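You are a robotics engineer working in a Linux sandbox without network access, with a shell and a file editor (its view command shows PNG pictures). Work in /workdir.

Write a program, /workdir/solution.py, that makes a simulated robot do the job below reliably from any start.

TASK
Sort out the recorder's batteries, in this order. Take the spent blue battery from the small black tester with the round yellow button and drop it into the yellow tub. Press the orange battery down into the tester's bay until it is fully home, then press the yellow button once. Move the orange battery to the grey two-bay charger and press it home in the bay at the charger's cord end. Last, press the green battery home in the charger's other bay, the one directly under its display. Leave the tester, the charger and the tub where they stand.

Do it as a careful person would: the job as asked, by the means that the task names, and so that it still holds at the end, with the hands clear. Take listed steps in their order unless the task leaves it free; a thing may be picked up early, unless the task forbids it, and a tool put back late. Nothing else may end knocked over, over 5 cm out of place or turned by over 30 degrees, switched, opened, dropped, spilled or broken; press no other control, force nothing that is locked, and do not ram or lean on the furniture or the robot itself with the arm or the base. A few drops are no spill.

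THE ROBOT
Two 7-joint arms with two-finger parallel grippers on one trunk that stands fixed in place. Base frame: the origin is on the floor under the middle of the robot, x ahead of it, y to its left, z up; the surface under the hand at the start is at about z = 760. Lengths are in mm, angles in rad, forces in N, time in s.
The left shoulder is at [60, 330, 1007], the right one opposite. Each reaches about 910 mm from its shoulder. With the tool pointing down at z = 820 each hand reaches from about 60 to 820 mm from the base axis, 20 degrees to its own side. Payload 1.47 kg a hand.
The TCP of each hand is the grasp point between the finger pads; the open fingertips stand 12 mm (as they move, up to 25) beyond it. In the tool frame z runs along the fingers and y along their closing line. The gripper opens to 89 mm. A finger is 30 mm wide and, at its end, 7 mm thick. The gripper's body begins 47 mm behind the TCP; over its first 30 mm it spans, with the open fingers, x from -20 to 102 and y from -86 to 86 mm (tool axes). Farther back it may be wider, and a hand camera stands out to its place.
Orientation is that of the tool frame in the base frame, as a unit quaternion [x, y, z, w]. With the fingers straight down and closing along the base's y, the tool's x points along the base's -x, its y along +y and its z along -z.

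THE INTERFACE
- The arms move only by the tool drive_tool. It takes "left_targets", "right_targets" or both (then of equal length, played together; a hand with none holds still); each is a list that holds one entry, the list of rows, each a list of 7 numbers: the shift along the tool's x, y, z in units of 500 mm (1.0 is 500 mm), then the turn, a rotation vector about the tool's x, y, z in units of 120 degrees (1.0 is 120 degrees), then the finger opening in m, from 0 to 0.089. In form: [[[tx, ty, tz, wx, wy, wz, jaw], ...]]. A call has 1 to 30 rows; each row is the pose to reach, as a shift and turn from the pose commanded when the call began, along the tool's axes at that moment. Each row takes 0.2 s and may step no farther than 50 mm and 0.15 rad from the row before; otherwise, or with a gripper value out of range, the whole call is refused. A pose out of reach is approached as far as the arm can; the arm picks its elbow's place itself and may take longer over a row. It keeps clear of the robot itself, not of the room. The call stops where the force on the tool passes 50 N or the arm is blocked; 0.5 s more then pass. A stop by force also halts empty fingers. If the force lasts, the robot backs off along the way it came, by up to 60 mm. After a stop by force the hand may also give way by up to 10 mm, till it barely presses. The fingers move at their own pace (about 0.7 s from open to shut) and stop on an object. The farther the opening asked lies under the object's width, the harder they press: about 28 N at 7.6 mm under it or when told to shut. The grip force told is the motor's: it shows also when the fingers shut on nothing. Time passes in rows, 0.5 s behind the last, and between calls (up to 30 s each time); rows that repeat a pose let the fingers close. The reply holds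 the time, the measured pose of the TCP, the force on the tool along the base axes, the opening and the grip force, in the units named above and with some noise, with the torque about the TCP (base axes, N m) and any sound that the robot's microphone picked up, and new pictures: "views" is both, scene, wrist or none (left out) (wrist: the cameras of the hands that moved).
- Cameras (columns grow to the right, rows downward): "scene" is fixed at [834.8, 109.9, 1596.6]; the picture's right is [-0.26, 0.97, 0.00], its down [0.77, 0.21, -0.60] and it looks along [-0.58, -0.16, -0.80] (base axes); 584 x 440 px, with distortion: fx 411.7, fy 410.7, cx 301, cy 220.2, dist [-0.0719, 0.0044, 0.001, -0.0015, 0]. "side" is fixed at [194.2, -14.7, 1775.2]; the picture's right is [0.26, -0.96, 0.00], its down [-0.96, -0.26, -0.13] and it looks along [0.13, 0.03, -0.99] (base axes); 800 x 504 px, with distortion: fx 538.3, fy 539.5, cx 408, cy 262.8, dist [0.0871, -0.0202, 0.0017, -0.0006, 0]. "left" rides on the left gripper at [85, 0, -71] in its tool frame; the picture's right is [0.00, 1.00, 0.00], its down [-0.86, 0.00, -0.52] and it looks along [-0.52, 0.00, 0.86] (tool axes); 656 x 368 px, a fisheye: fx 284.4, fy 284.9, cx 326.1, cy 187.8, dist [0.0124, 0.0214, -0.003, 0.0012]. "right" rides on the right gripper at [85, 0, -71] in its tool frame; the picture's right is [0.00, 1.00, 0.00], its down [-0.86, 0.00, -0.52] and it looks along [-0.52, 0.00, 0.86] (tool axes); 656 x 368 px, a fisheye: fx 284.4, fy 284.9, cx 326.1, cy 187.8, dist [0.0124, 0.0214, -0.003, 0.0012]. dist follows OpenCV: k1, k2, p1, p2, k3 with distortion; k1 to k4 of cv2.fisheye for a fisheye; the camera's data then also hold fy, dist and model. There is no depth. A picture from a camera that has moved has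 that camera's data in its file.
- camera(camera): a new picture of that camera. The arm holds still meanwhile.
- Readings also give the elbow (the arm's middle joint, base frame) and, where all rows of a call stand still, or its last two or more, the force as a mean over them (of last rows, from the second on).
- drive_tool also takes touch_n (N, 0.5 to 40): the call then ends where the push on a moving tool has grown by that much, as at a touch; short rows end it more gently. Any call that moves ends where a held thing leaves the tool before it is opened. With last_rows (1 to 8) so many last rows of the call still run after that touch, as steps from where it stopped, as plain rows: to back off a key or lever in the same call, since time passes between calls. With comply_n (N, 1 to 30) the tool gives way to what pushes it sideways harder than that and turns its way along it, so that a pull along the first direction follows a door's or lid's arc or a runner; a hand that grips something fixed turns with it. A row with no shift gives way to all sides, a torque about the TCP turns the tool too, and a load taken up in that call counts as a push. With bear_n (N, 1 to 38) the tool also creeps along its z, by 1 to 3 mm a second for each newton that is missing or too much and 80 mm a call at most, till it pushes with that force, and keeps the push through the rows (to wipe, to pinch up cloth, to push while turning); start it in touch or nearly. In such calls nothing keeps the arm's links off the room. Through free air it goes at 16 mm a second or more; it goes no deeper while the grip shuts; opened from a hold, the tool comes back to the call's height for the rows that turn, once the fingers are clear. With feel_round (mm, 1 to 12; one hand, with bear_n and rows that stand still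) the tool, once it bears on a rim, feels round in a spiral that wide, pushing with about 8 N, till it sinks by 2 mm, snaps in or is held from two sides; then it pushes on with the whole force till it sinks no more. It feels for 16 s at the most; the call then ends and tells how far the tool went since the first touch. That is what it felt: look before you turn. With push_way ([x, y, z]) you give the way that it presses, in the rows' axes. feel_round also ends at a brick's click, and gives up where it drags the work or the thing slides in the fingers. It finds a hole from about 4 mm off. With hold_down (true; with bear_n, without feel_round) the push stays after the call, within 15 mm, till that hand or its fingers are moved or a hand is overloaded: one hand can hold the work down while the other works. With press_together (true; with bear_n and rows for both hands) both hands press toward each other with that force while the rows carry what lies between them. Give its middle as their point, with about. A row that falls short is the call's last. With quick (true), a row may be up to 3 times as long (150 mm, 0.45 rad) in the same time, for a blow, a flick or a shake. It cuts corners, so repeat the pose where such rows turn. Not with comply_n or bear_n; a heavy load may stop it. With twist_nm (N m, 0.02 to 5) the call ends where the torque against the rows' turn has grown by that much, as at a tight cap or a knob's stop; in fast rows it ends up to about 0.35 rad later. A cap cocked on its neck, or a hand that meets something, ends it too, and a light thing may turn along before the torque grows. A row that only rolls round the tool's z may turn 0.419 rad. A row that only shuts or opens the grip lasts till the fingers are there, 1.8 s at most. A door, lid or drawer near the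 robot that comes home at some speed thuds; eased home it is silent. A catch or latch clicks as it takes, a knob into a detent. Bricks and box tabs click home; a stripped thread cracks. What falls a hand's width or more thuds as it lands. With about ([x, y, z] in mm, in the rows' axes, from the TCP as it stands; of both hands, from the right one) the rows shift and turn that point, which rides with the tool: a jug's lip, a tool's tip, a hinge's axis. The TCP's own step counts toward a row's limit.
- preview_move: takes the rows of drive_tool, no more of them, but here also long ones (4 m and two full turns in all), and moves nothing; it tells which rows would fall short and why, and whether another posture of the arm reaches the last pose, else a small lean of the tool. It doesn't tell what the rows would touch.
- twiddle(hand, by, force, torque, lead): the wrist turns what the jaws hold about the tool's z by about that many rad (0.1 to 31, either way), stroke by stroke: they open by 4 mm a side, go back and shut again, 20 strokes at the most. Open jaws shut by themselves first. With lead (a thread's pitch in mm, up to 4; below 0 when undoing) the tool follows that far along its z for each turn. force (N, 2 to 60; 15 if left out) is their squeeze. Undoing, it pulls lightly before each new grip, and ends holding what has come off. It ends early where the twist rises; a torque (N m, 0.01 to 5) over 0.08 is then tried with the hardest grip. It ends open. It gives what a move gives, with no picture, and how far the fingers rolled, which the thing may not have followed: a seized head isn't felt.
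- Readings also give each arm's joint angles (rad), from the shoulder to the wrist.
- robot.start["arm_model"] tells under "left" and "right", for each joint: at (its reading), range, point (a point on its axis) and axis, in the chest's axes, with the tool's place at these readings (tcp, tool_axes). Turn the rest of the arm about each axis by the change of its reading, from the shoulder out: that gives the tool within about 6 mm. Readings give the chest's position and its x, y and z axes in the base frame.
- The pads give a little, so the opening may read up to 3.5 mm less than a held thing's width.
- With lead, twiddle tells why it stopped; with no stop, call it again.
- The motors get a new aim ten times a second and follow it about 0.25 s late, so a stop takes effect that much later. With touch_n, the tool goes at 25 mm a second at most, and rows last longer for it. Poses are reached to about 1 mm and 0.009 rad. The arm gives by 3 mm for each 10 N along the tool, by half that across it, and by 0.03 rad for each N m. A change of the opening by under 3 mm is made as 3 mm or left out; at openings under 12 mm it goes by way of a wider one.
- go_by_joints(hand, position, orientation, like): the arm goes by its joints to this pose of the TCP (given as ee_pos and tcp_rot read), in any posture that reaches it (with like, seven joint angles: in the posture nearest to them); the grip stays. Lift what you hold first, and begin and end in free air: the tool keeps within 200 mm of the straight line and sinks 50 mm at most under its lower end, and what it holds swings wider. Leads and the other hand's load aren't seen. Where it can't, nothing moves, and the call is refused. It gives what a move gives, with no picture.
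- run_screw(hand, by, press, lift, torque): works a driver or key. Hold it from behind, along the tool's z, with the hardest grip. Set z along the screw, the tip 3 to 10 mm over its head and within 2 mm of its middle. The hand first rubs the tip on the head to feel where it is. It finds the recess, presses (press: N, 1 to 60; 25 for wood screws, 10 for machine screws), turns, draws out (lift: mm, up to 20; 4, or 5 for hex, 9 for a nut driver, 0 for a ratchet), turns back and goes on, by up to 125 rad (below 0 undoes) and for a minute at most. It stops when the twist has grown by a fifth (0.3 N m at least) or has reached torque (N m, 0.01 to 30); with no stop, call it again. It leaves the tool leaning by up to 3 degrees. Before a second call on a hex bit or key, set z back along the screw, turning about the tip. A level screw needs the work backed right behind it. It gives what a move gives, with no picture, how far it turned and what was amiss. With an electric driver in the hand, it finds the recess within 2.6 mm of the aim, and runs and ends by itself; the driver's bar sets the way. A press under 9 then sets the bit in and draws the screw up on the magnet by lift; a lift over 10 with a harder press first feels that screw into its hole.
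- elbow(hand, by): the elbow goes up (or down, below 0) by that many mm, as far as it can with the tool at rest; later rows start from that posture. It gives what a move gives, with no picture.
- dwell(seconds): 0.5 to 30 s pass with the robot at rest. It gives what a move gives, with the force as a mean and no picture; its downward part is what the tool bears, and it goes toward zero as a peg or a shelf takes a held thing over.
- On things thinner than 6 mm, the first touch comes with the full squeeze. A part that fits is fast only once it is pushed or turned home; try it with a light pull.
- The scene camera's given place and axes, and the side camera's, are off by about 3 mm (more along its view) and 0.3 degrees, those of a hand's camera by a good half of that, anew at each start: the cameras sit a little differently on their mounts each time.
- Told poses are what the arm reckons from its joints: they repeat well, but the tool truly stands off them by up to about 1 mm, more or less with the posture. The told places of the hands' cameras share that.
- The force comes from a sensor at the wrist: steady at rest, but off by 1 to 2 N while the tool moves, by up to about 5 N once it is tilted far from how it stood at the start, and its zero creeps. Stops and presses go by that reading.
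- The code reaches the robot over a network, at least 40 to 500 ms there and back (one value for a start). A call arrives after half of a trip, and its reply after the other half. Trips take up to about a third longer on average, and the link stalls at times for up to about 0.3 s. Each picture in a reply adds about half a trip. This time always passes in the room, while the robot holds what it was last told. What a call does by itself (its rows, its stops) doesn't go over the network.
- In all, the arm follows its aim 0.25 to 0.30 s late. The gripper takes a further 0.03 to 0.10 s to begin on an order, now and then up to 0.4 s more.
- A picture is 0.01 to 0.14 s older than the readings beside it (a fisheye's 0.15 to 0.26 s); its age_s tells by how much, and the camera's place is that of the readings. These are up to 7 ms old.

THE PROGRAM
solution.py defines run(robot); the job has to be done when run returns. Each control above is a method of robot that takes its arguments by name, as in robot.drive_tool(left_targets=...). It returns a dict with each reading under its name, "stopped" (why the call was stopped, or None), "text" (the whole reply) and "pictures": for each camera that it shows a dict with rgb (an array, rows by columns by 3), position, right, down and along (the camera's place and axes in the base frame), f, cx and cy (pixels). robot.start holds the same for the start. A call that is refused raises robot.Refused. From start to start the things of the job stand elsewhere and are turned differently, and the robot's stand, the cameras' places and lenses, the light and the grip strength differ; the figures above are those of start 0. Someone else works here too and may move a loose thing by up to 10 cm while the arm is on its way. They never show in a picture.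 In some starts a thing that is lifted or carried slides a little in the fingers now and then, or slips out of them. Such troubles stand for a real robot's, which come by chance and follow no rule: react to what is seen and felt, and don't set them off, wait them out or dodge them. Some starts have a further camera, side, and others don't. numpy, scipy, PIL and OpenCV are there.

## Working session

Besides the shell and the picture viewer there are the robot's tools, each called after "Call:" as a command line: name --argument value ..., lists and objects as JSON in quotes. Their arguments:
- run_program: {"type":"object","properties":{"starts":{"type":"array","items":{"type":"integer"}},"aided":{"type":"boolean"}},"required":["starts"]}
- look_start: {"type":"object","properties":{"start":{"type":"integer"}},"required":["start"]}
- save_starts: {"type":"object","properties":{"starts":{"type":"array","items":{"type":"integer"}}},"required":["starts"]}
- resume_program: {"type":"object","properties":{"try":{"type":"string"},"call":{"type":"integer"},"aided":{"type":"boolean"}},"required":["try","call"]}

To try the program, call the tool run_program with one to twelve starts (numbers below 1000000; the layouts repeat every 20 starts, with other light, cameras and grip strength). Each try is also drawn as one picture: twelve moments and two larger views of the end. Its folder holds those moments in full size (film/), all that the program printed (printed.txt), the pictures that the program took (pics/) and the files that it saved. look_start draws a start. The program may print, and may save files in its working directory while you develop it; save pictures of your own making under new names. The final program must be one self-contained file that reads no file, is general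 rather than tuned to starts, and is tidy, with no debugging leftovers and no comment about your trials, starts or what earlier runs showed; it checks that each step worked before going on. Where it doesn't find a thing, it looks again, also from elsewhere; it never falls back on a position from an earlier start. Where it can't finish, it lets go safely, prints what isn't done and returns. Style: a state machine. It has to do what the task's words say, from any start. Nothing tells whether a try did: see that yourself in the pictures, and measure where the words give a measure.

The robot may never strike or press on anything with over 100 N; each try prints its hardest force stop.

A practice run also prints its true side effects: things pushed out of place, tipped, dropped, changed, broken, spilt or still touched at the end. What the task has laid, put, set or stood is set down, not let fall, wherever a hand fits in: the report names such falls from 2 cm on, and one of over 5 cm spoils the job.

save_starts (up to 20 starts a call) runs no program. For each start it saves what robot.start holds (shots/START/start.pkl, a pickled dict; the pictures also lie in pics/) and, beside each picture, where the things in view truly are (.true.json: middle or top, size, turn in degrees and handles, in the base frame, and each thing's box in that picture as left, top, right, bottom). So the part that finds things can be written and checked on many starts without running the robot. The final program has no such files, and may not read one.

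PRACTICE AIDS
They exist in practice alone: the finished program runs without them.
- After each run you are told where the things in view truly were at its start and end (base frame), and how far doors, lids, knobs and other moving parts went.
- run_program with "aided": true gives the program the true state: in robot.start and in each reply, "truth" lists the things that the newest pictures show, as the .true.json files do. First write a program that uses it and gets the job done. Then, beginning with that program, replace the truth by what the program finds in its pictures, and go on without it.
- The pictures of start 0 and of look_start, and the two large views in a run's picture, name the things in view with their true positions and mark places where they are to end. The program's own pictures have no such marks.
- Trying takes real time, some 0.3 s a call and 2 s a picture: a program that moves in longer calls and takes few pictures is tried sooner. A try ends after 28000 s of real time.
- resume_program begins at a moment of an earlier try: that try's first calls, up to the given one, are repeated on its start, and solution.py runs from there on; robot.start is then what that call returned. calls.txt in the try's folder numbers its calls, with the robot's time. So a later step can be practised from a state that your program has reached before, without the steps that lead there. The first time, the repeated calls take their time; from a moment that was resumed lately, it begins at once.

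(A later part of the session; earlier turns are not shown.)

Call:
run_program --starts '[5,8,10,13]'

```text
start 5: the program ran to its end; ended at 349 s after 180 calls; force stops 0; side effects: none; picture: runs/016_start5/film.png
truly, at the start (base frame, mm): alkaline battery middle [519.0, -140.0, 779.0], turned 90.0 degrees; used battery tub middle [276.0, -147.0, 803.0], turned 167.0 degrees; rechargeable battery middle [394.0, -148.0, 767.0], turned 27.0 degrees; tester bay top [519.0, -140.0, 771.0], turned 90.0 degrees; test key middle [549.0, -119.0, 781.0], slid to -0.0 (shut 0.0, open 1.0); rear charger bay top [437.0, -2.0, 777.0], turned 94.0 degrees; rechargeable battery middle [585.0, 44.0, 767.0], turned 66.0 degrees; front charger bay top [459.0, 0.0, 777.0], turned 94.0 degrees; battery charger plug middle [287.0, 62.0, 828.0], turned 90.0 degrees; card backup drive plug middle [287.0, 158.0, 828.0], turned 90.0 degrees; headphones middle [371.0, -300.0, 800.0], turned 90.0 degrees; battery charger cord middle [344.0, 31.0, 768.0]; battery charger middle [465.0, 0.0, 773.0], turned 94.0 degrees; card backup drive cord middle [350.0, 182.0, 768.0]; copy key middle [504.0, 198.0, 792.0], slid to -0.0 (shut 0.0, open 1.0); card backup drive middle [480.0, 200.0, 776.0], turned 85.0 degrees
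truly, at the end (base frame, mm): alkaline battery middle [273.0, -147.0, 771.0], turned 129.0 degrees; used battery tub middle [276.0, -147.0, 803.0], turned 167.0 degrees; rechargeable battery middle [438.0, -2.0, 785.0], turned 94.0 degrees; tester bay top [518.0, -140.0, 771.0], turned 92.0 degrees; test key middle [547.0, -118.0, 781.0], slid to -0.0 (shut 0.0, open 1.0); rear charger bay top [438.0, -2.0, 777.0], turned 94.0 degrees; rechargeable battery middle [460.0, 0.0, 785.0], turned 94.0 degrees; front charger bay top [460.0, -1.0, 777.0], turned 94.0 degrees; headphones middle [371.0, -300.0, 800.0], turned 90.0 degrees; card backup drive plug middle [287.0, 158.0, 828.0], turned 90.0 degrees; card backup drive cord middle [350.0, 182.0, 768.0]; headphone cable middle [379.0, -519.0, 762.0]; copy key middle [504.0, 198.0, 792.0], slid to -0.0 (shut 0.0, open 1.0); card backup drive middle [480.0, 200.0, 776.0], turned 85.0 degrees; battery charger plug middle [287.0, 62.0, 828.0], turned 90.0 degrees; headphone plug middle [496.0, -590.0, 764.0], turned 90.0 degrees
truly, parts that move: test key slides from 0 (shut) to 1 (open) mm: -0 at the start, -0 to -0 on the way, -0 at the end; copy key slides from 0 (shut) to 1 (open) mm: -0 at the start, -0 to -0 on the way, -0 at the end
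The job is done.

start 8: the program ran to its end; ended at 308 s after 179 calls; force stops 0; side effects: none; picture: runs/016_start8/film.png
truly, at the start (base frame, mm): alkaline battery middle [519.0, -90.0, 779.0], turned 90.0 degrees; used battery tub middle [338.0, -71.0, 803.0], turned -107.0 degrees; rechargeable battery middle [448.0, -60.0, 767.0], turned 149.0 degrees; tester bay top [519.0, -90.0, 771.0], turned 90.0 degrees; test key middle [549.0, -69.0, 781.0], slid to -0.0 (shut 0.0, open 1.0); rear charger bay top [437.0, 48.0, 777.0], turned 94.0 degrees; rechargeable battery middle [576.0, 122.0, 767.0], turned -25.0 degrees; front charger bay top [459.0, 50.0, 777.0], turned 94.0 degrees; card backup drive plug middle [287.0, 208.0, 828.0], turned 90.0 degrees; battery charger plug middle [287.0, 112.0, 828.0], turned 90.0 degrees; copy key middle [504.0, 248.0, 792.0], slid to -0.0 (shut 0.0, open 1.0); card backup drive middle [480.0, 250.0, 776.0], turned 85.0 degrees; card backup drive cord middle [350.0, 232.0, 768.0]; headphones middle [371.0, -250.0, 800.0], turned 90.0 degrees; battery charger cord middle [344.0, 81.0, 768.0]; battery charger middle [465.0, 50.0, 773.0], turned 94.0 degrees
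truly, at the end (base frame, mm): alkaline battery middle [337.0, -71.0, 771.0], turned 129.0 degrees; used battery tub middle [338.0, -71.0, 803.0], turned -107.0 degrees; rechargeable battery middle [439.0, 47.0, 785.0], turned 94.0 degrees; tester bay top [518.0, -91.0, 771.0], turned 91.0 degrees; test key middle [548.0, -70.0, 781.0], slid to -0.0 (shut 0.0, open 1.0); rear charger bay top [438.0, 48.0, 777.0], turned 94.0 degrees; rechargeable battery middle [460.0, 49.0, 785.0], turned 94.0 degrees; front charger bay top [460.0, 49.0, 777.0], turned 94.0 degrees; card backup drive plug middle [287.0, 208.0, 828.0], turned 90.0 degrees; headphones middle [371.0, -250.0, 800.0], turned 90.0 degrees; card backup drive cord middle [350.0, 232.0, 768.0]; headphone cable middle [379.0, -470.0, 762.0]; battery charger plug middle [287.0, 112.0, 828.0], turned 90.0 degrees; copy key middle [504.0, 248.0, 792.0], slid to -0.0 (shut 0.0, open 1.0); card backup drive middle [480.0, 250.0, 776.0], turned 85.0 degrees; headphone plug middle [496.0, -540.0, 764.0], turned 90.0 degrees
truly, parts that move: test key slides from 0 (shut) to 1 (open) mm: -0 at the start, -0 to -0 on the way, -0 at the end; copy key slides from 0 (shut) to 1 (open) mm: -0 at the start, -0 to -0 on the way, -0 at the end
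The job is done.

start 10: the program ran to its end; ended at 360 s after 176 calls; force stops 0; side effects: none; picture: runs/016_start10/film.png
truly, at the start (base frame, mm): alkaline battery middle [519.0, -140.0, 779.0], turned 90.0 degrees; used battery tub middle [313.0, -121.0, 803.0], turned -65.0 degrees; rechargeable battery middle [432.0, -81.0, 767.0], turned 42.0 degrees; tester bay top [519.0, -140.0, 771.0], turned 90.0 degrees; test key middle [549.0, -119.0, 781.0], slid to -0.0 (shut 0.0, open 1.0); rear charger bay top [437.0, -2.0, 777.0], turned 94.0 degrees; rechargeable battery middle [492.0, 115.0, 767.0], turned 171.0 degrees; front charger bay top [459.0, 0.0, 777.0], turned 94.0 degrees; headphones middle [371.0, -300.0, 800.0], turned 90.0 degrees; battery charger plug middle [287.0, 62.0, 828.0], turned 90.0 degrees; card backup drive plug middle [287.0, 158.0, 828.0], turned 90.0 degrees; battery tester middle [540.0, -140.0, 770.0], turned 90.0 degrees; battery charger cord middle [344.0, 31.0, 768.0]; card backup drive cord middle [350.0, 182.0, 768.0]; copy key middle [504.0, 198.0, 792.0], slid to -0.0 (shut 0.0, open 1.0); card backup drive middle [480.0, 200.0, 776.0], turned 85.0 degrees
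truly, at the end (base frame, mm): alkaline battery middle [313.0, -126.0, 771.0], turned 130.0 degrees; used battery tub middle [313.0, -121.0, 803.0], turned -65.0 degrees; rechargeable battery middle [439.0, -2.0, 785.0], turned 94.0 degrees; tester bay top [520.0, -140.0, 771.0], turned 91.0 degrees; test key middle [550.0, -118.0, 781.0], slid to -0.0 (shut 0.0, open 1.0); rear charger bay top [438.0, -2.0, 777.0], turned 94.0 degrees; rechargeable battery middle [460.0, -1.0, 785.0], turned 94.0 degrees; front charger bay top [460.0, -1.0, 777.0], turned 94.0 degrees; headphones middle [371.0, -300.0, 800.0], turned 90.0 degrees; card backup drive plug middle [287.0, 158.0, 828.0], turned 90.0 degrees; card backup drive cord middle [350.0, 182.0, 768.0]; headphone cable middle [379.0, -519.0, 762.0]; copy key middle [504.0, 198.0, 792.0], slid to -0.0 (shut 0.0, open 1.0); card backup drive middle [480.0, 200.0, 776.0], turned 85.0 degrees; battery charger plug middle [287.0, 62.0, 828.0], turned 90.0 degrees; headphone plug middle [496.0, -590.0, 764.0], turned 90.0 degrees
truly, parts that move: test key slides from 0 (shut) to 1 (open) mm: -0 at the start, -0 to -0 on the way, -0 at the end; copy key slides from 0 (shut) to 1 (open) mm: -0 at the start, -0 to -0 on the way, -0 at the end
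The job is done.

start 13: the program ran to its end; ended at 400 s after 180 calls; force stops 0; side effects: none; picture: runs/016_start13/film.png
truly, at the start (base frame, mm): alkaline battery middle [469.0, -190.0, 779.0], turned 90.0 degrees; used battery tub middle [232.0, -146.0, 803.0], turned 76.0 degrees; rechargeable battery middle [349.0, -170.0, 767.0], turned 133.0 degrees; tester bay top [469.0, -190.0, 771.0], turned 90.0 degrees; test key middle [499.0, -169.0, 781.0], slid to -0.0 (shut 0.0, open 1.0); rear charger bay top [387.0, -52.0, 777.0], turned 94.0 degrees; rechargeable battery middle [467.0, 64.0, 767.0], turned -123.0 degrees; front charger bay top [409.0, -50.0, 777.0], turned 94.0 degrees; battery charger plug middle [237.0, 12.0, 828.0], turned 90.0 degrees; card backup drive plug middle [237.0, 108.0, 828.0], turned 90.0 degrees; copy key middle [454.0, 148.0, 792.0], slid to -0.0 (shut 0.0, open 1.0); battery charger middle [415.0, -50.0, 773.0], turned 94.0 degrees; card backup drive middle [430.0, 150.0, 776.0], turned 85.0 degrees; battery charger cord middle [294.0, -19.0, 768.0]; card backup drive cord middle [300.0, 132.0, 768.0]; headphones middle [321.0, -350.0, 800.0], turned 90.0 degrees
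truly, at the end (base frame, mm): alkaline battery middle [231.0, -147.0, 771.0], turned 129.0 degrees; used battery tub middle [232.0, -146.0, 803.0], turned 76.0 degrees; rechargeable battery middle [388.0, -50.0, 785.0], turned 94.0 degrees; tester bay top [468.0, -191.0, 771.0], turned 90.0 degrees; test key middle [498.0, -170.0, 781.0], slid to -0.0 (shut 0.0, open 1.0); rear charger bay top [389.0, -50.0, 777.0], turned 94.0 degrees; rechargeable battery middle [411.0, -49.0, 785.0], turned 94.0 degrees; front charger bay top [411.0, -49.0, 777.0], turned 94.0 degrees; headphones middle [321.0, -350.0, 800.0], turned 90.0 degrees; card backup drive plug middle [237.0, 108.0, 828.0], turned 90.0 degrees; copy key middle [453.0, 150.0, 792.0], slid to -0.0 (shut 0.0, open 1.0); card backup drive middle [429.0, 151.0, 776.0], turned 86.0 degrees; card backup drive cord middle [300.0, 133.0, 768.0]; battery tester middle [489.0, -191.0, 770.0], turned 90.0 degrees; headphone cable middle [329.0, -569.0, 762.0]; battery tray middle [580.0, 250.0, 767.0], turned 90.0 degrees
truly, parts that move: test key slides from 0 (shut) to 1 (open) mm: -0 at the start, -0 to -0 on the way, -0 at the end; copy key slides from 0 (shut) to 1 (open) mm: -0 at the start, -0 to -0 on the way, -0 at the end; power switch slides from 0 (shut) to 9 (open) mm: 0 at the start, 0 to 0 on the way, 0 at the end
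The job is done.
```

```bash
cd /workdir; cat build.sh st.sh lg.sh; wc -l src/* dev/debug.py; cat src/a_head.py src/b_vision.py
```

```text
#!/bin/sh
cd /workdir; cat src/a_head.py src/b_vision.py src/c_things.py src/d_hand.py src/e_plan.py src/f_job.py "$@" > solution.py
python -m py_compile solution.py && wc -l solution.py
#!/bin/sh
for d in "$@"; do echo "$d: $(grep '^== ' $d/log.txt | awk '{printf "%s ", $2}' | sed 's/begin_step/|/g; s/find_cell/find/g; s/press_/p_/g; s/calibrate/cal/g')"; grep "^INS\|mount" $d/log.txt; grep -h "grip cost" $d/log.txt | grep -v "turn 90 lean 0 off \[ 0\. .*open 62" | cut -c1-140; done
#!/bin/sh
# lg.sh run [from-pattern]: compact log
awk "/${2:-begin_step}/{f=1} f" $1/log.txt | grep -v "^   look" | sed 's/stopped in row/ST/; s/(\(right\|left\) hand): the force on the tool changed by as much as was asked.*/touch/' | cut -c1-190
   21 src/a_head.py
  270 src/b_vision.py
  197 src/c_things.py
  225 src/d_hand.py
  161 src/e_plan.py
  405 src/f_job.py
   69 dev/debug.py
 1348 total
"""Sort out the recorder's batteries: spent cell to the tub, test one cell, charge two.

Lengths are in mm, angles in rad, forces in N, all in the base frame unless told otherwise.
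A thing's pose is [x, y, z, yaw, pitch]; its own axes are u (toward the plus end of a
cell or bay), v (to the left of u) and w (up).
"""
from collections import Counter, namedtuple
from enum import Enum
from itertools import product

import cv2
import numpy as np
from scipy.ndimage import gaussian_filter1d, grey_closing, grey_opening
from scipy.spatial.transform import Rotation

TABLE = 760.0
MIDDLE = np.array([520.0, 0.0, TABLE])
UP = np.array([0.0, 0.0, 1.0])
CLEAR = 905.0                   # a height of the TCP at which the hand passes over everything
LOW = 835.0                     # the height of the TCP at which a cell is carried over bare table
CAMERA = np.array([85.0, 0.0, -71.0])


# ---------------------------------------------------------------- geometry

def wrap(angle):
    return (angle + np.pi) % (2 * np.pi) - np.pi


def unit(vector):
    return vector / np.linalg.norm(vector, axis=-1, keepdims=True)


def axes_of(pose):
    return Rotation.from_euler('ZY', [pose[3], -pose[4]]).as_matrix()


def placed(pose, local):
    return pose[:3] + np.asarray(local, float) @ axes_of(pose).T


def patch(u0, u1, v0, v1, pitch=3.0):
    """Points that cover a rectangle of a thing's top face."""
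    us = np.linspace(u0, u1, int((u1 - u0) / pitch) + 1)
    vs = np.linspace(v0, v1, int((v1 - v0) / pitch) + 1)
    return np.array([(u, v, 0.0) for u in us for v in vs])


# ---------------------------------------------------------------- pictures

class View:
    """A picture and its camera. `mount` is the camera's error on its mount: shift, turn."""

    def __init__(self, picture, mount=None):
        self.rgb = np.asarray(picture['rgb'], np.float32)
        mount = np.zeros(6) if mount is None else mount
        axes = Rotation.from_matrix([picture['right'], picture['down'], picture['along']])
        self.position = picture['position'] + mount[:3] @ axes.as_matrix()
        self.axes = (Rotation.from_rotvec(-mount[3:]) * axes).as_matrix()
        self.focal = np.array([picture['f'], picture.get('fy', picture['f'])])
        self.centre = np.array([picture['cx'], picture['cy']])
        self.dist = np.r_[picture.get('dist', []), np.zeros(5)]
        self.fisheye = picture.get('model') == 'fisheye'

    def project(self, points):
        x, y, z = np.moveaxis((points - self.position) @ self.axes.T, -1, 0)
        k, radius = self.dist, np.maximum(np.hypot(x, y), 1e-9)
        angle = np.arctan2(radius, z)
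        if self.fisheye:
            a2 = angle ** 2
            scale = angle * (1 + a2 * (k[0] + a2 * (k[1] + a2 * (k[2] + a2 * k[3])))) / radius
            x, y = x * scale, y * scale
        else:
            x, y = x / np.maximum(z, 1.0), y / np.maximum(z, 1.0)
            r2 = x * x + y * y
            scale = 1 + r2 * (k[0] + r2 * (k[1] + r2 * k[4]))
            x, y = (x * scale + 2 * k[2] * x * y + k[3] * (r2 + 2 * x * x),
                    y * scale + 2 * k[3] * x * y + k[2] * (r2 + 2 * y * y))
        pixels = np.stack([x, y], -1) * self.focal + self.centre
        pixels[angle > (1.1 if self.fisheye else 0.85)] = -100.0
        return pixels

    def sample(self, points, image=None):
        """The colours at these points; NaN where they lie outside the picture."""
        image = self.rgb if image is None else image
        pixels = self.project(points).astype(np.float32).reshape(-1, points.shape[-2], 2)
        values = cv2.remap(image, pixels, None, cv2.INTER_LINEAR,
                           borderMode=cv2.BORDER_CONSTANT, borderValue=(np.nan,) * 4)
        return values.reshape(points.shape[:-1] + image.shape[2:])

    def grain(self, point):
        """The width of a pixel at this point."""
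        return np.linalg.norm(point - self.position) / self.focal[0]


# ---------------------------------------------------------------- fitting outlines

Edges = namedtuple('Edges', 'middle along across')


def box_edges(u0, u1, v0, v1, bright=True, w=0.0):
    """Short pieces of a rectangle's outline; `across` points from bright to dark."""
    sign, pieces = (1.0 if bright else -1.0), []
    for low, high, sides, axis in ((u0, u1, (v0, v1), 0), (v0, v1, (u0, u1), 1)):
        count = max(1, round((high - low - 4) / 8))
        half = (high - low - 4) / count / 2
        for side, outward in zip(sides, (-1.0, 1.0)):
            for at in low + 2 + half * (2 * np.arange(count) + 1):
                piece = np.zeros((3, 3))
                piece[0, [axis, 1 - axis, 2]] = at, side, w
                piece[1, axis], piece[2, 1 - axis] = half, outward * sign
                pieces.append(piece)
    return pieces


def disc_edges(u, v, radius, w, count):
    """Short pieces of a bright disc's outline."""
    angles = np.arange(count) * 2 * np.pi / count
    return [np.array([(u + radius * c, v + radius * s, w), (-1.5 * s, 1.5 * c, 0), (c, s, 0)])
            for c, s in zip(np.cos(angles), np.sin(angles))]


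def profiles(view, edges, offsets):
    """The mean colour of each edge piece when it is shifted across by these offsets."""
    spread = np.linspace(-1, 1, 9)[None, :, None, None] * edges.along[:, None, None]
    shift = offsets[None, None, :, None] * edges.across[:, None, None]
    return view.sample(edges.middle[:, None, None] + spread + shift).mean(1)


def slopes(view, edges, offsets, streak=0.0):
    """How fast the colour changes across each edge piece, leaving out bright streaks."""
    step = offsets[1] - offsets[0]
    colours = profiles(view, edges, offsets)
    colours = np.minimum(colours, grey_opening(colours, (1, int(streak / step) | 1, 1)))
    blur = 0.7 * view.grain(edges.middle[0]) / step
    return gaussian_filter1d(colours, blur, axis=1, order=1, mode='nearest') / step


def peaks(response, offsets, least):
    """Where each row peaks, and whether that peak is strong and lies inside the row."""
    whole = np.isfinite(response).all(1)
    response = np.nan_to_num(response)
    rows, best = np.arange(len(response)), response.argmax(1)
    inner = np.clip(best, 1, len(offsets) - 2)
    left, top, right = (response[rows, inner + k] for k in (-1, 0, 1))
    shift = 0.5 * (left - right) / np.minimum(left - 2 * top + right, -1e-9)
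    good = whole & (best == inner) & (top > least)
    return offsets[inner] + np.where(good, shift, 0.0) * (offsets[1] - offsets[0]), good


Fit = namedtuple('Fit', 'pose support')


def fit(thing, views, pose, spread, reaches):
    """Fit a thing's outline to its edges in the views, starting from `pose`.

    `spread` tells how far the pose may stray: along u, v and w, in yaw and in pitch.
    `support` is the share of the outline that is seen where it belongs, in the poorest view.
    """
    prior, nudge = pose, np.array([0.01, 0.01, 0.01, 1e-4, 1e-4])
    stiffness = np.diag(np.array(spread, float) ** -2)
    stiffness[:3, :3] = axes_of(pose) @ stiffness[:3, :3] @ axes_of(pose).T
    for reach in reaches:
        marks, goods = [], []
        for view in views:
            edges = thing.edges(pose, view)
            shift, good = thing.measure(view, edges, max(reach, 2 * view.grain(pose[:3])))
            seen = edges.middle + shift[:, None] * edges.across
            way = view.project(seen + edges.along) - view.project(seen - edges.along) + 1e-9
            local = (edges.middle - pose[:3]) @ axes_of(pose)
            marks.append((view, local, view.project(seen), unit(way[:, ::-1] * [1, -1])))
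            goods.append(good)
        good = np.concatenate(goods)

        def misfit(trial):
            return np.concatenate([((view.project(placed(trial, local)) - pixels) * normals).sum(1)
                                   for view, local, pixels, normals in marks])

        for tolerance in (3.0, 1.5, 0.8, 0.5, 0.5):
            error = misfit(pose)
            change = np.stack([misfit(pose + step) - error for step in np.diag(nudge)], 1) / nudge
            weight = good / (1 + (error / tolerance) ** 2) ** 2 / 0.3 ** 2
            pose = pose - np.linalg.solve(change.T @ (weight[:, None] * change) + stiffness,
                                          change.T @ (weight * error) + stiffness @ (pose - prior))
    close = (good & (np.abs(misfit(pose)) < 0.9)).reshape(len(views), -1)
    return Fit(pose, close.mean(1).min())


def mount_from(views, points, z):
    """A camera's error on its mount, from where one point at height z seemed in its views.

    Also gives the largest disagreement that is left between the views.
    """
    rows = []
    for view, point in zip(views, points):
        lever = np.cross(view.axes @ (point - view.position), np.eye(3)).T
        rows.append(np.hstack([-view.axes.T, view.axes.T @ lever, np.eye(3, 2)]))
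    rows, seemed = np.vstack(rows), (np.array(points) - z * UP).ravel()
    stiffness = np.diag(np.r_[[0.5 / 1.7] * 3, [0.5 / 0.003] * 3, 0, 0] ** 2)
    unknowns = np.linalg.solve(rows.T @ rows + stiffness, rows.T @ seemed)
    return unknowns[:6], np.abs(rows @ unknowns - seemed).max()


# ---------------------------------------------------------------- searching pictures

Sighting = namedtuple('Sighting', 'pose score support')
WHITE = np.array([0.13, 0.2])


def tone(colour):
    """Red against green and yellow against blue, of a logarithmic colour."""
    red, green, blue = np.moveaxis(colour, -1, 0)
    return np.stack([red - green, (red + green) / 2 - blue], -1)


def second_least(values):
    return np.sort(values, axis=0)[1]


def grade(margins):
    """One score for several margins, each of which is 1 when it is plainly met."""
    margins = np.nan_to_num(np.array(margins), nan=-1.0)
    return np.minimum(margins.min(0), 1.0) + 0.1 * np.minimum(margins, 4.0).mean(0)


def pale_spots(plan):
    """Where a plan shows a small, pale, nearly white patch."""
    pale = np.nan_to_num(plan[..., 2], nan=3.0)
    spot = cv2.GaussianBlur(pale, (0, 0), 2) - cv2.GaussianBlur(pale, (0, 0), 14)
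    return ((spot > 0.22) & (spot > 0.6 * cv2.dilate(spot, np.ones((7, 7))))
            & (np.linalg.norm(tone(plan) - WHITE, axis=2) < 0.65))


def search(thing, view, z, centre, half):
    """The likeliest poses of a thing at height z, within a square round `centre`."""
    step, half = 1.5, half + 70
    span = np.arange(-half, half + step, step)
    corner = np.asarray(centre[:2]) - half
    xs, ys = np.meshgrid(centre[0] + span, centre[1] + span, indexing='ij')
    image = thing.plain(view, np.r_[centre[:2], z])
    plan = np.log(view.sample(np.stack([xs, ys, np.full_like(xs, z)], -1), image) + 8)
    steep = np.hypot(xs - view.position[0], ys - view.position[1]) < 1.2 * (view.position[2] - z)
    seeds = corner + 2 * step * np.argwhere((thing.seeds(plan) & steep)[::2, ::2])[:30000]
    if not len(seeds):
        return []
    points = np.vstack(thing.parts)[:, :2] - thing.anchor
    share = np.repeat(np.eye(len(thing.parts), dtype=np.float32),
                      [len(part) for part in thing.parts], 1)
    share /= share.sum(1, keepdims=True)

    def turned(offsets, yaw):
        return offsets @ np.array([[np.cos(yaw), np.sin(yaw)], [-np.sin(yaw), np.cos(yaw)]])

    def best_yaw(anchors, yaws):
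        scores = []
        for yaw in yaws:
            at = (anchors - corner + turned(points, yaw)[:, None]) / step
            colours = cv2.remap(plan, at[..., ::-1].astype(np.float32), None, cv2.INTER_LINEAR,
                                borderMode=cv2.BORDER_REPLICATE)
            scores.append(thing.score(np.tensordot(share, colours, 1)))
        return np.max(scores, 0), yaws[np.argmax(scores, 0)]

    scores, yaws = best_yaw(seeds, np.radians(np.arange(0, thing.symmetry, 10)))
    near, found = np.mgrid[-2:2.1:1, -2:2.1:1].reshape(2, -1).T, []
    while len(found) < 6 and scores.max() > 0.1:
        top = scores.argmax()
        fine, fine_yaws = best_yaw(seeds[top] + near, yaws[top] + np.radians(np.arange(-8, 9, 2)))
        k = fine.argmax()
        middle = seeds[top] + near[k] - turned(np.array(thing.anchor), fine_yaws[k])
        found.append(np.r_[middle, z, wrap(fine_yaws[k]), 0.0])
        scores[np.linalg.norm(seeds - seeds[top], axis=1) < 15] = -1.0
    return found


def likeness(thing, view, pose):
    """How well the picture's colours agree with a thing at this pose; from 1 on, fully."""
    seeming, image = pose - thing.parallax(pose, view), thing.plain(view, pose[:3])
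    colours = [np.log(view.sample(placed(seeming, part)[None], image)[0] + 8).mean(0)
               for part in thing.parts]
    return thing.score(np.array(colours)[:, None])[0]


def sightings(thing, view, centre, half, guesses=()):
    """The searched and the guessed poses with their outlines fitted, the best first."""
    searched = [pose + thing.parallax(pose, view)
                for z in thing.levels for pose in search(thing, view, z, centre, half)]
    found = []
    for pose in [*guesses, *searched]:
        fitted = fit(thing, [view], pose, thing.spread, (4, 2.5, 1.5))
        found.append(Sighting(fitted.pose, likeness(thing, view, fitted.pose), fitted.support))
    return sorted(found, key=lambda seen: -seen.score * seen.support)
```

```bash
cd /workdir; cat src/c_things.py src/d_hand.py
```

```text
# ---------------------------------------------------------------- the things of the job

class Thing:
    """What the search and the fit need to know of a thing.

    `parts` are patches whose colours `score` judges; `anchor` lies on one of the `seeds`.
    `outline` holds the edge pieces that `measure` looks for. The search tries the heights
    in `levels`, and a sighting counts if its score and support reach `sure`.
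    """
    symmetry, anchor = 360, (0.0, 0.0)

    def plain(self, view, point):
        return view.rgb

    def seeds(self, plan):
        return pale_spots(plan)

    def parallax(self, pose, view):
        return np.zeros(5)

    def edges(self, pose, view):
        middle, along, across = np.moveaxis(np.array(self.outline), 1, 0)
        turn = axes_of(pose).T
        return Edges(placed(pose, middle), along @ turn, across @ turn)


class Tub(Thing):
    """A round yellow tub. Its pose is that of its rim."""
    name, height, radius, symmetry = 'tub', 85.0, 50.5, 10
    levels, sure, spread = (TABLE + height,), (0.45, 0.5), (8, 8, 1.0, 1e-4, 1e-4)
    outline = disc_edges(0, 0, radius, 0, 24)
    parts = [piece[:1] for ring in (25, 44, 55) for piece in disc_edges(0, 0, ring, 0, 24)]

    @staticmethod
    def yellow(colours):
        return np.clip((tone(colours) @ [-2.2, 1.0] - 0.3) / 0.3, 0, 1)

    def seeds(self, plan):
        return cv2.blur(np.nan_to_num(self.yellow(plan)), (41, 41)) > 0.7

    def score(self, colours):
        yellow = np.nan_to_num(self.yellow(colours), nan=0.3)
        return 1.6 * (yellow[:48].mean(0) - 0.6 * yellow[48:].mean(0) - 0.25)

    def measure(self, view, edges, reach):
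        offsets = np.arange(-1.5 * reach, 1.5 * reach + 0.01, 0.25)
        return peaks(-slopes(view, edges, offsets) @ [0.0, 1.0, -1.0], offsets, 4.0)

    def top(self, pose, u, v, margin):
        return TABLE + self.height * (np.hypot(u, v) < self.radius + 1.5 * margin)

    def shows_blue(self, view, pose):
        """Whether something much bluer than the tub lies on its floor."""
        floor = patch(-36, 36, -36, 36, 1.0)
        floor = floor[np.linalg.norm(floor, axis=1) < 36] + np.r_[pose[:2], TABLE + 12]
        red, _, blue = view.sample(floor[None], cv2.blur(view.rgb, (3, 3)))[0].T
        return np.sum(blue > 0.55 * red + 1) > 120


class Device(Thing):
    """A flat box with a pale display and battery bays. Its pose is that of its top face."""
    spread = (5, 5, 2.5, 0.15, 1e-4)

    def plain(self, view, point):
        """The picture without the display's lettering."""
        size = max(2, round(4.5 / view.grain(point)))
        return grey_closing(view.rgb, (size, size, 1))

    def measure(self, view, edges, reach):
        offsets = np.arange(-reach, reach + 0.01, 0.15)
        return peaks(-slopes(view, edges, offsets)[..., :2].mean(2), offsets, 2.0)

    def top(self, pose, u, v, margin):
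        return TABLE + self.height * (np.maximum(abs(u) - self.half[0], abs(v) - self.half[1]) < margin)

    def seat(self, pose, bay):
        """The pose of a cell that is home in this bay."""
        return np.r_[placed(pose, (0, self.bays[bay], 0))[:2], TABLE + self.height - 2.45, pose[3], 0]


class Tester(Device):
    name, height, half = 'tester', 20.8, (36.0, 37.5)
    levels, sure, bays = (TABLE + height,), (0.6, 0.75), {'bay': 21.2}
    display, key, anchor = (-30.4, 6.1, -17.45, -1.05), (21.0, -9.25), (-12.0, -9.0)
    outline = box_edges(*display) + disc_edges(*key, 7.6, 1.0, 4)
    parts = [patch(-28, -14, -15, -3, 4), patch(-10, 4, -15, -3, 4), patch(17, 25, -13, -5, 4),
             patch(-28, -4, 3, 9, 6), patch(4, 28, 3, 9, 6), patch(-28, -4, -22, -22, 6),
             patch(4, 28, -22, -22, 6), patch(9.7, 9.7, -15, -3, 4)]

    def score(self, colours):
        light = colours[..., 1]
        screen, key, case = light[:2].min(0), colours[2], light[3:].max(0)
        yellow = tone(key - colours[:2].mean(0))
        return grade([(screen - case) / 0.5, (key[:, 1] - case) / 0.4,
                      (yellow[:, 1] - 2 * np.abs(yellow[:, 0] - 0.3)) / 0.5,
                      (0.45 - np.linalg.norm(tone(colours[3:].mean(0)) - WHITE, axis=1)) / 0.2,
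                      (0.55 - np.linalg.norm(tone(colours[:2].mean(0)) - WHITE, axis=1)) / 0.2])

    def top(self, pose, u, v, margin):
        """The button counts as tall, so that the fingers keep off it."""
        button = np.hypot(u - self.key[0], v - self.key[1]) < 8 + margin
        return super().top(pose, u, v, margin) + 8 * button

    def shows_reading(self, view, pose):
        light = view.sample(placed(pose, patch(-28, 4, -15, -3.5, 0.7))[None])[0, :, 1]
        return np.percentile(light, 8) < 0.65 * np.percentile(light, 80)


class Charger(Device):
    name, height, half = 'charger', 27.0, (37.5, 52.5)
    levels, sure, bays = (TABLE + height,), (0.5, 0.53), {'cord bay': 27.8, 'display bay': 5.75}
    display, anchor = (-20.1, 20.1, -32.3, -14.1), (0.0, -23.0)
    outline = box_edges(*display) + [piece for v in bays.values()
                                     for piece in box_edges(-25.6, 25.6, v - 7.7, v + 7.7, False)]
    parts = [patch(-18, -2, -30, -16, 4), patch(2, 18, -30, -16, 4),
             patch(-29, -24, -30, -16, 5), patch(24, 29, -30, -16, 5),
             patch(-24, 24, -38, -38, 6), patch(-24, 24, -8, -8, 6),
             patch(-24, 24, 16.8, 16.8, 6), patch(-28, 28, 42, 42, 7),
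             patch(-22, 14, 1, 11, 5), patch(-22, 14, 23, 33, 5)]

    def score(self, colours):
        light = colours[..., 1]
        case, rib = colours[2:8], colours[6]
        grey = np.linalg.norm(tone(case) - WHITE, axis=2)
        bays = np.linalg.norm(colours[8:] - rib, axis=2)
        return grade([(light[:2].min(0) - light[2:6].max(0)) / 0.25,
                      (0.4 - np.sort(grey, axis=0)[-2]) / 0.2, (0.6 - grey.max(0)) / 0.2,
                      (0.9 - np.ptp(light[2:8], axis=0)) / 0.4, bays.min(0) / 0.25,
                      (1.25 - light[:2].mean(0) + light[2:6].mean(0)) / 0.3])


class Cell(Thing):
    """An AA cell: a coloured sleeve with a white cap at its plus end."""
    length, radius = 50.3, 7.15
    levels, sure = (TABLE + 8, TABLE + 26), (0.6, 0.7)
    slices, cap_from, cap_to, anchor = (-19.0, -8.0, 3.0, 10.0, 19.5), 15.4, 23.7, (19.5, 0.0)
    spread = (5, 5, 4, 0.15, 1e-4)
    stretches = ((-22, -11), (-10, 1), (2, 12), (17.5, 21.5))
    parts = ([patch(*stretch, -4.5, 4.5, 3) for stretch in stretches]
             + [patch(*stretch, v, v, 3) for stretch in stretches for v in (-11.5, 11.5)]
             + [patch(29, 29, -5, 5), patch(-29.5, -29.5, -5, 5)])

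    def __init__(self, name, hue):
        self.name = name
        self.hue = np.array([np.cos(np.radians(hue)), np.sin(np.radians(hue))])

    def parallax(self, pose, view):
        """How far the cell truly lies along its axis from where its top side makes it seem."""
        u, sight = axes_of(pose)[:, 0], view.position - pose[:3]
        return np.r_[u * 0.85 * self.radius * (sight @ u) / np.linalg.norm(np.cross(u, sight)), 0, 0]

    def score(self, colours):
        sleeve, cap = colours[:3], colours[3]
        tint = tone(sleeve - cap)
        pure = tint @ self.hue - 2.5 * np.abs(tint @ [-self.hue[1], self.hue[0]])
        shine = (sleeve.mean(0) - cap).max(1)
        rise = sleeve[[0, 0, 1, 1, 2, 2, 0]] - colours[[4, 5, 6, 7, 8, 9, 13]]
        flanks = np.maximum(rise.max(2), tone(rise) @ self.hue)
        return grade([pure.min(0) / 0.25,
                      ((tone(sleeve) - WHITE) @ self.hue).min(0) / 0.2,
                      (shine + 0.75) / 0.3, (0.4 - shine) / 0.25,
                      (0.55 - np.linalg.norm(tone(cap) - WHITE, axis=1)) / 0.25,
                      second_least(cap[:, 2] - colours[10:13, :, 2]) / 0.5,
                      second_least(flanks[:6]) / 0.4, flanks[6] / 0.35,
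                      (0.7 - np.ptp(sleeve.max(2), axis=0)) / 0.4])

    def edges(self, pose, view):
        """First slices of the axis, each with a flank to either side; then the cross edges."""
        u = axes_of(pose)[:, 0]
        side = unit(np.cross(u, view.position - pose[:3]))
        front = np.cross(side, u)
        pieces = [(at * u, 4 * u, side) for at in self.slices]
        for at, way in ((self.cap_from, -u), (self.cap_to, u), (-self.length / 2, -u)):
            pieces += [(at * u + self.radius * (0.87 * front + lateral * side), 2 * side, way)
                       for lateral in (-0.5, 0.5)]
        middle, along, across = np.moveaxis(np.array(pieces), 1, 0)
        return Edges(pose[:3] + middle, along, across)

    def measure(self, view, edges, reach):
        count, step = len(self.slices), self.radius / 40
        inner = int(reach / step)
        offsets = step * np.arange(-inner - 40, inner + 41)
        slope = slopes(view, edges, offsets, streak=3.5)
        strength = np.linalg.norm(slope, axis=2) + 1e-6
        flanks = 2 / (1 / strength[:count, :-80] + 1 / strength[:count, 80:])
        cap = -slope[count:-2, 40:-40, 0 if self.hue[1] < -0.5 else 2]
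        return peaks(np.vstack([flanks, cap, strength[-2:, 40:-40]]), offsets[40:-40], 3.0)

    def top(self, pose, u, v, margin):
        inside = np.maximum(abs(u) - self.length / 2, abs(v) - self.radius) < margin - 3
        return np.where(inside, pose[2] + self.radius, TABLE)


TESTER, CHARGER, TUB = Tester(), Charger(), Tub()
BLUE, ORANGE, GREEN = Cell('blue battery', -119), Cell('orange battery', 60), Cell('green battery', 176)


# ---------------------------------------------------------------- the hands

class Trouble(Exception):
    """A step did not work."""


class Slipped(Trouble):
    """The held cell has left the fingers."""


class OutOfReach(Trouble):
    """The arm does not get to a pose."""


class Lost(Trouble):
    """A thing is nowhere to be seen."""


class Stance(namedtuple('Stance', 'position heading lean')):
    """A pose of the tool, fingers down. Its camera side faces `heading`, raised by `lean`."""

    @property
    def axes(self):
        return Rotation.from_euler('ZXY', [self.heading, np.pi, self.lean]).as_matrix()

    def shifted(self, shift):
        return self._replace(position=self.position + shift)

    def backed(self, distance):
        return self.shifted(-distance * self.axes[:, 2])

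    def at_height(self, z):
        return self._replace(position=np.r_[self.position[:2], z])


def looking_at(point, z, heading, lean):
    """The stance at height z that has a point well in its picture, clear of the fingers."""
    axes = Stance(point[:3], heading, lean).axes
    camera, sight = axes @ CAMERA, axes @ [-0.26, 0.0, 1.0]
    return Stance(point[:3] - camera + sight * (z + camera[2] - point[2]) / sight[2], heading, lean)


def fingertip(opening):
    """How far the fingertips stand beyond the TCP; they swing on an arc."""
    return np.sqrt(55.0 ** 2 - (opening / 2 - 8.94) ** 2) - 30.04


class Linkage:
    """An arm's kinematics, to tell beforehand what it reaches and how its wrist stands there."""

    def __init__(self, start, side):
        model = start['arm_model'][side]
        chest, origin = np.array(start['chest axes']), np.array(start['chest position'])
        self.rest, self.limits = np.array(model['at']), np.array(model['range'])
        self.points = np.array(model['point']) @ chest + origin
        self.pivots = unit(np.array(model['axis']) @ chest)
        self.tcp = np.array(model['tcp']) @ chest + origin
        self.tool = Rotation.from_matrix((np.array(model['tool_axes']) @ chest).T).as_matrix()

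    def forward(self, joints):
        turn, shift, pivots, points = np.eye(3), np.zeros(3), [], []
        steps = Rotation.from_rotvec(self.pivots * (joints - self.rest)[:, None]).as_matrix()
        for pivot, point, step in zip(self.pivots, self.points, steps):
            pivots.append(turn @ pivot)
            points.append(turn @ point + shift)
            shift, turn = shift + turn @ (point - step @ point), turn @ step
        tcp, pivots = turn @ self.tcp + shift, np.array(pivots)
        return tcp, turn @ self.tool, np.vstack([np.cross(pivots, tcp - points).T / 300, pivots.T])

    def solve(self, stance, joints):
        """Joint angles for a stance with the upper arm rolled as it is, or None."""
        joints, roll, axes = np.array(joints), joints[2], stance.axes
        for _ in range(60):
            tcp, tool, jacobian = self.forward(joints)
            error = np.r_[(stance.position - tcp) / 300,
                          Rotation.from_matrix(axes @ tool.T).as_rotvec(), roll - joints[2]]
            if np.abs(error).max() < 2e-3:
                joints[6] = wrap(joints[6])
                inside = (joints > self.limits[:, 0]) & (joints < self.limits[:, 1])
                return joints if inside[:6].all() else None
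            jacobian = np.vstack([jacobian, np.eye(7)[2]])
            step = np.linalg.solve(jacobian.T @ jacobian + 1e-4 * np.eye(7), jacobian.T @ error)
            joints += step * min(1.0, 0.4 / np.abs(step).max())
        return None


class Hand:
    """One arm with its gripper and camera. Every move starts from the measured pose."""

    def __init__(self, robot, side):
        self.robot, self.side = robot, side
        self.linkage = Linkage(robot.start, side)
        self.shoulder = self.linkage.points[0]
        self.rest = Stance(np.array([330.0, np.sign(self.shoulder[1]) * 350, 1050.0]), 0.0, 0.0)
        self.mount, self.hold = None, None
        self.read(robot.start)
        self.jaw = min(self.width, 89.0)

    def read(self, reply):
        self.reply = reply
        self.position = np.array(reply[f'{self.side}_ee_pos'], float)
        self.axes = Rotation.from_quat(reply[f'{self.side}_tcp_rot']).as_matrix()
        self.joints = np.array(reply[f'{self.side}_joint angles'], float)
        self.width = reply[f'{self.side}_width']
        if self.hold and self.width < 8:
            self.hold = None
            raise Slipped('the battery slipped out of the fingers')

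    @property
    def stance(self):
        heading = np.arctan2(self.axes[0, 1], -self.axes[1, 1])
        return Stance(self.position, heading, np.arcsin(self.axes[2, 0]))

    def distance(self, point):
        return np.linalg.norm(point[:2] - self.shoulder[:2])

    def bearing(self, point):
        """The heading at which the wrist stands mid-range over this point."""
        return np.arctan2(point[1] - self.shoulder[1], point[0] - self.shoulder[0])

    def reaches(self, stance):
        joints = self.linkage.solve(stance, self.joints)
        return joints is not None and abs(joints[6]) < self.linkage.limits[6, 1] - 0.3

    def easiest(self, stance_at):
        """The stance, among those of any heading, that is reached with the least strain."""
        def strain(stance):
            cramped = max(0.0, 330 - self.distance(stance.position)) / 40
            twist = abs(wrap(stance.heading - self.bearing(stance.position)))
            return cramped ** 2 + twist + 0.5 * abs(wrap(stance.heading - self.stance.heading))

        for stance in sorted(map(stance_at, np.radians(np.arange(0, 360, 20))), key=strain):
            if self.reaches(stance):
                return stance
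        raise OutOfReach(f'the {self.side} arm does not reach there')

    def turn_to(self, stance):
        """The change of heading that leads to a stance without passing the wrist's stop."""
        turn = wrap(stance.heading - self.stance.heading)
        joints = self.linkage.solve(stance, self.joints)
        if joints is None:
            return turn
        sense = -np.sign(self.linkage.pivots[6] @ self.linkage.tool[:, 2])
        wanted = (joints[6] - self.joints[6]) * sense
        return turn + 2 * np.pi * round((wanted - turn) / (2 * np.pi))

    def line(self, goal, step, count=None):
        """Stances along the straight way to `goal`: `count`, or else at most `step` apart."""
        here, turn = self.stance, self.turn_to(goal)
        shift, tilt = goal.position - here.position, goal.lean - here.lean
        count = count or int(max(np.linalg.norm(shift) / step, np.hypot(turn, tilt) / 0.135)) + 1
        return [Stance(here.position + shift * k, here.heading + turn * k, here.lean + tilt * k)
                for k in np.arange(1, count + 1) / count]

    def drive(self, path, **options):
        """One call through the stances. Tells whether it was stopped."""
        rows = [[*self.axes.T @ (stance.position - self.position) / 500,
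                 *Rotation.from_matrix(self.axes.T @ stance.axes).as_rotvec() * 1.5 / np.pi,
                 self.jaw / 1000] for stance in path]
        targets = {f'{self.side}_targets': [np.array(rows).tolist()]}
        self.read(self.robot.drive_tool(**targets, **options))
        stopped = bool(self.reply['stopped'])
        if stopped and self.hold:
            self.wait(1.0)
        missed = np.linalg.norm(path[-1].position - self.position)
        if missed > 10 and not stopped and 'last_rows' not in options:
            raise OutOfReach(f'the {self.side} arm fell short')
        return stopped

    def follow(self, path):
        for part in np.array_split(np.arange(len(path)), -(-len(path) // 22)):
            if self.drive([path[k] for k in part]):
                raise Trouble(f'the {self.side} arm was stopped')

    def move(self, goal, step=35.0):
        self.follow(self.line(goal, step))

    def rise(self, z):
        """Draw back along the fingers till the TCP is at least this high."""
        if self.position[2] < z - 3:
            here = self.stance
            self.move(here.backed((z - self.position[2]) / np.cos(here.lean)), 20.0)

    def travel(self, goal):
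        """Go up, across and down, so that the hand passes over everything."""
        if np.linalg.norm(goal.position - self.position) + 100 * np.abs(goal.axes - self.axes).max() > 20:
            self.rise(CLEAR)
            if goal.position[2] < CLEAR - 8:
                self.move(goal.at_height(CLEAR))
        self.move(goal)

    def park(self):
        if np.linalg.norm(self.position - self.rest.position) > 20:
            self.travel(self.rest)

    def feel(self, goal, force, slow, retreat=0.0):
        """Advance to `goal`, slowly for the last `slow` mm, till something pushes back.

        Tells whether something did. With `retreat` the hand backs off again in the same call.
        """
        near = goal.backed(slow)
        path = self.line(near, 25.0) if (near.position - self.position) @ goal.axes[:, 2] > 1 else []
        path += [goal.backed(back) for back in np.linspace(slow, 0, int(slow / 1.2) + 1)[1:]]
        if retreat:
            path += [goal.backed(retreat / 2), goal.backed(retreat)]
            return self.drive(path, touch_n=force, last_rows=2)
        return self.drive(path, touch_n=force)

    def grip(self, jaw):
        self.jaw = jaw
        self.drive([self.stance] * 5)

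    def release(self, jaw):
        self.hold = None
        self.grip(jaw)

    def wait(self, seconds):
        self.read(self.robot.dwell(seconds=seconds))

    def look(self):
        """A picture from the hand's camera, taken once the arm is at rest."""
        self.wait(0.5)
        return View(self.robot.camera(camera=self.side)['pictures'][self.side], self.mount)
```

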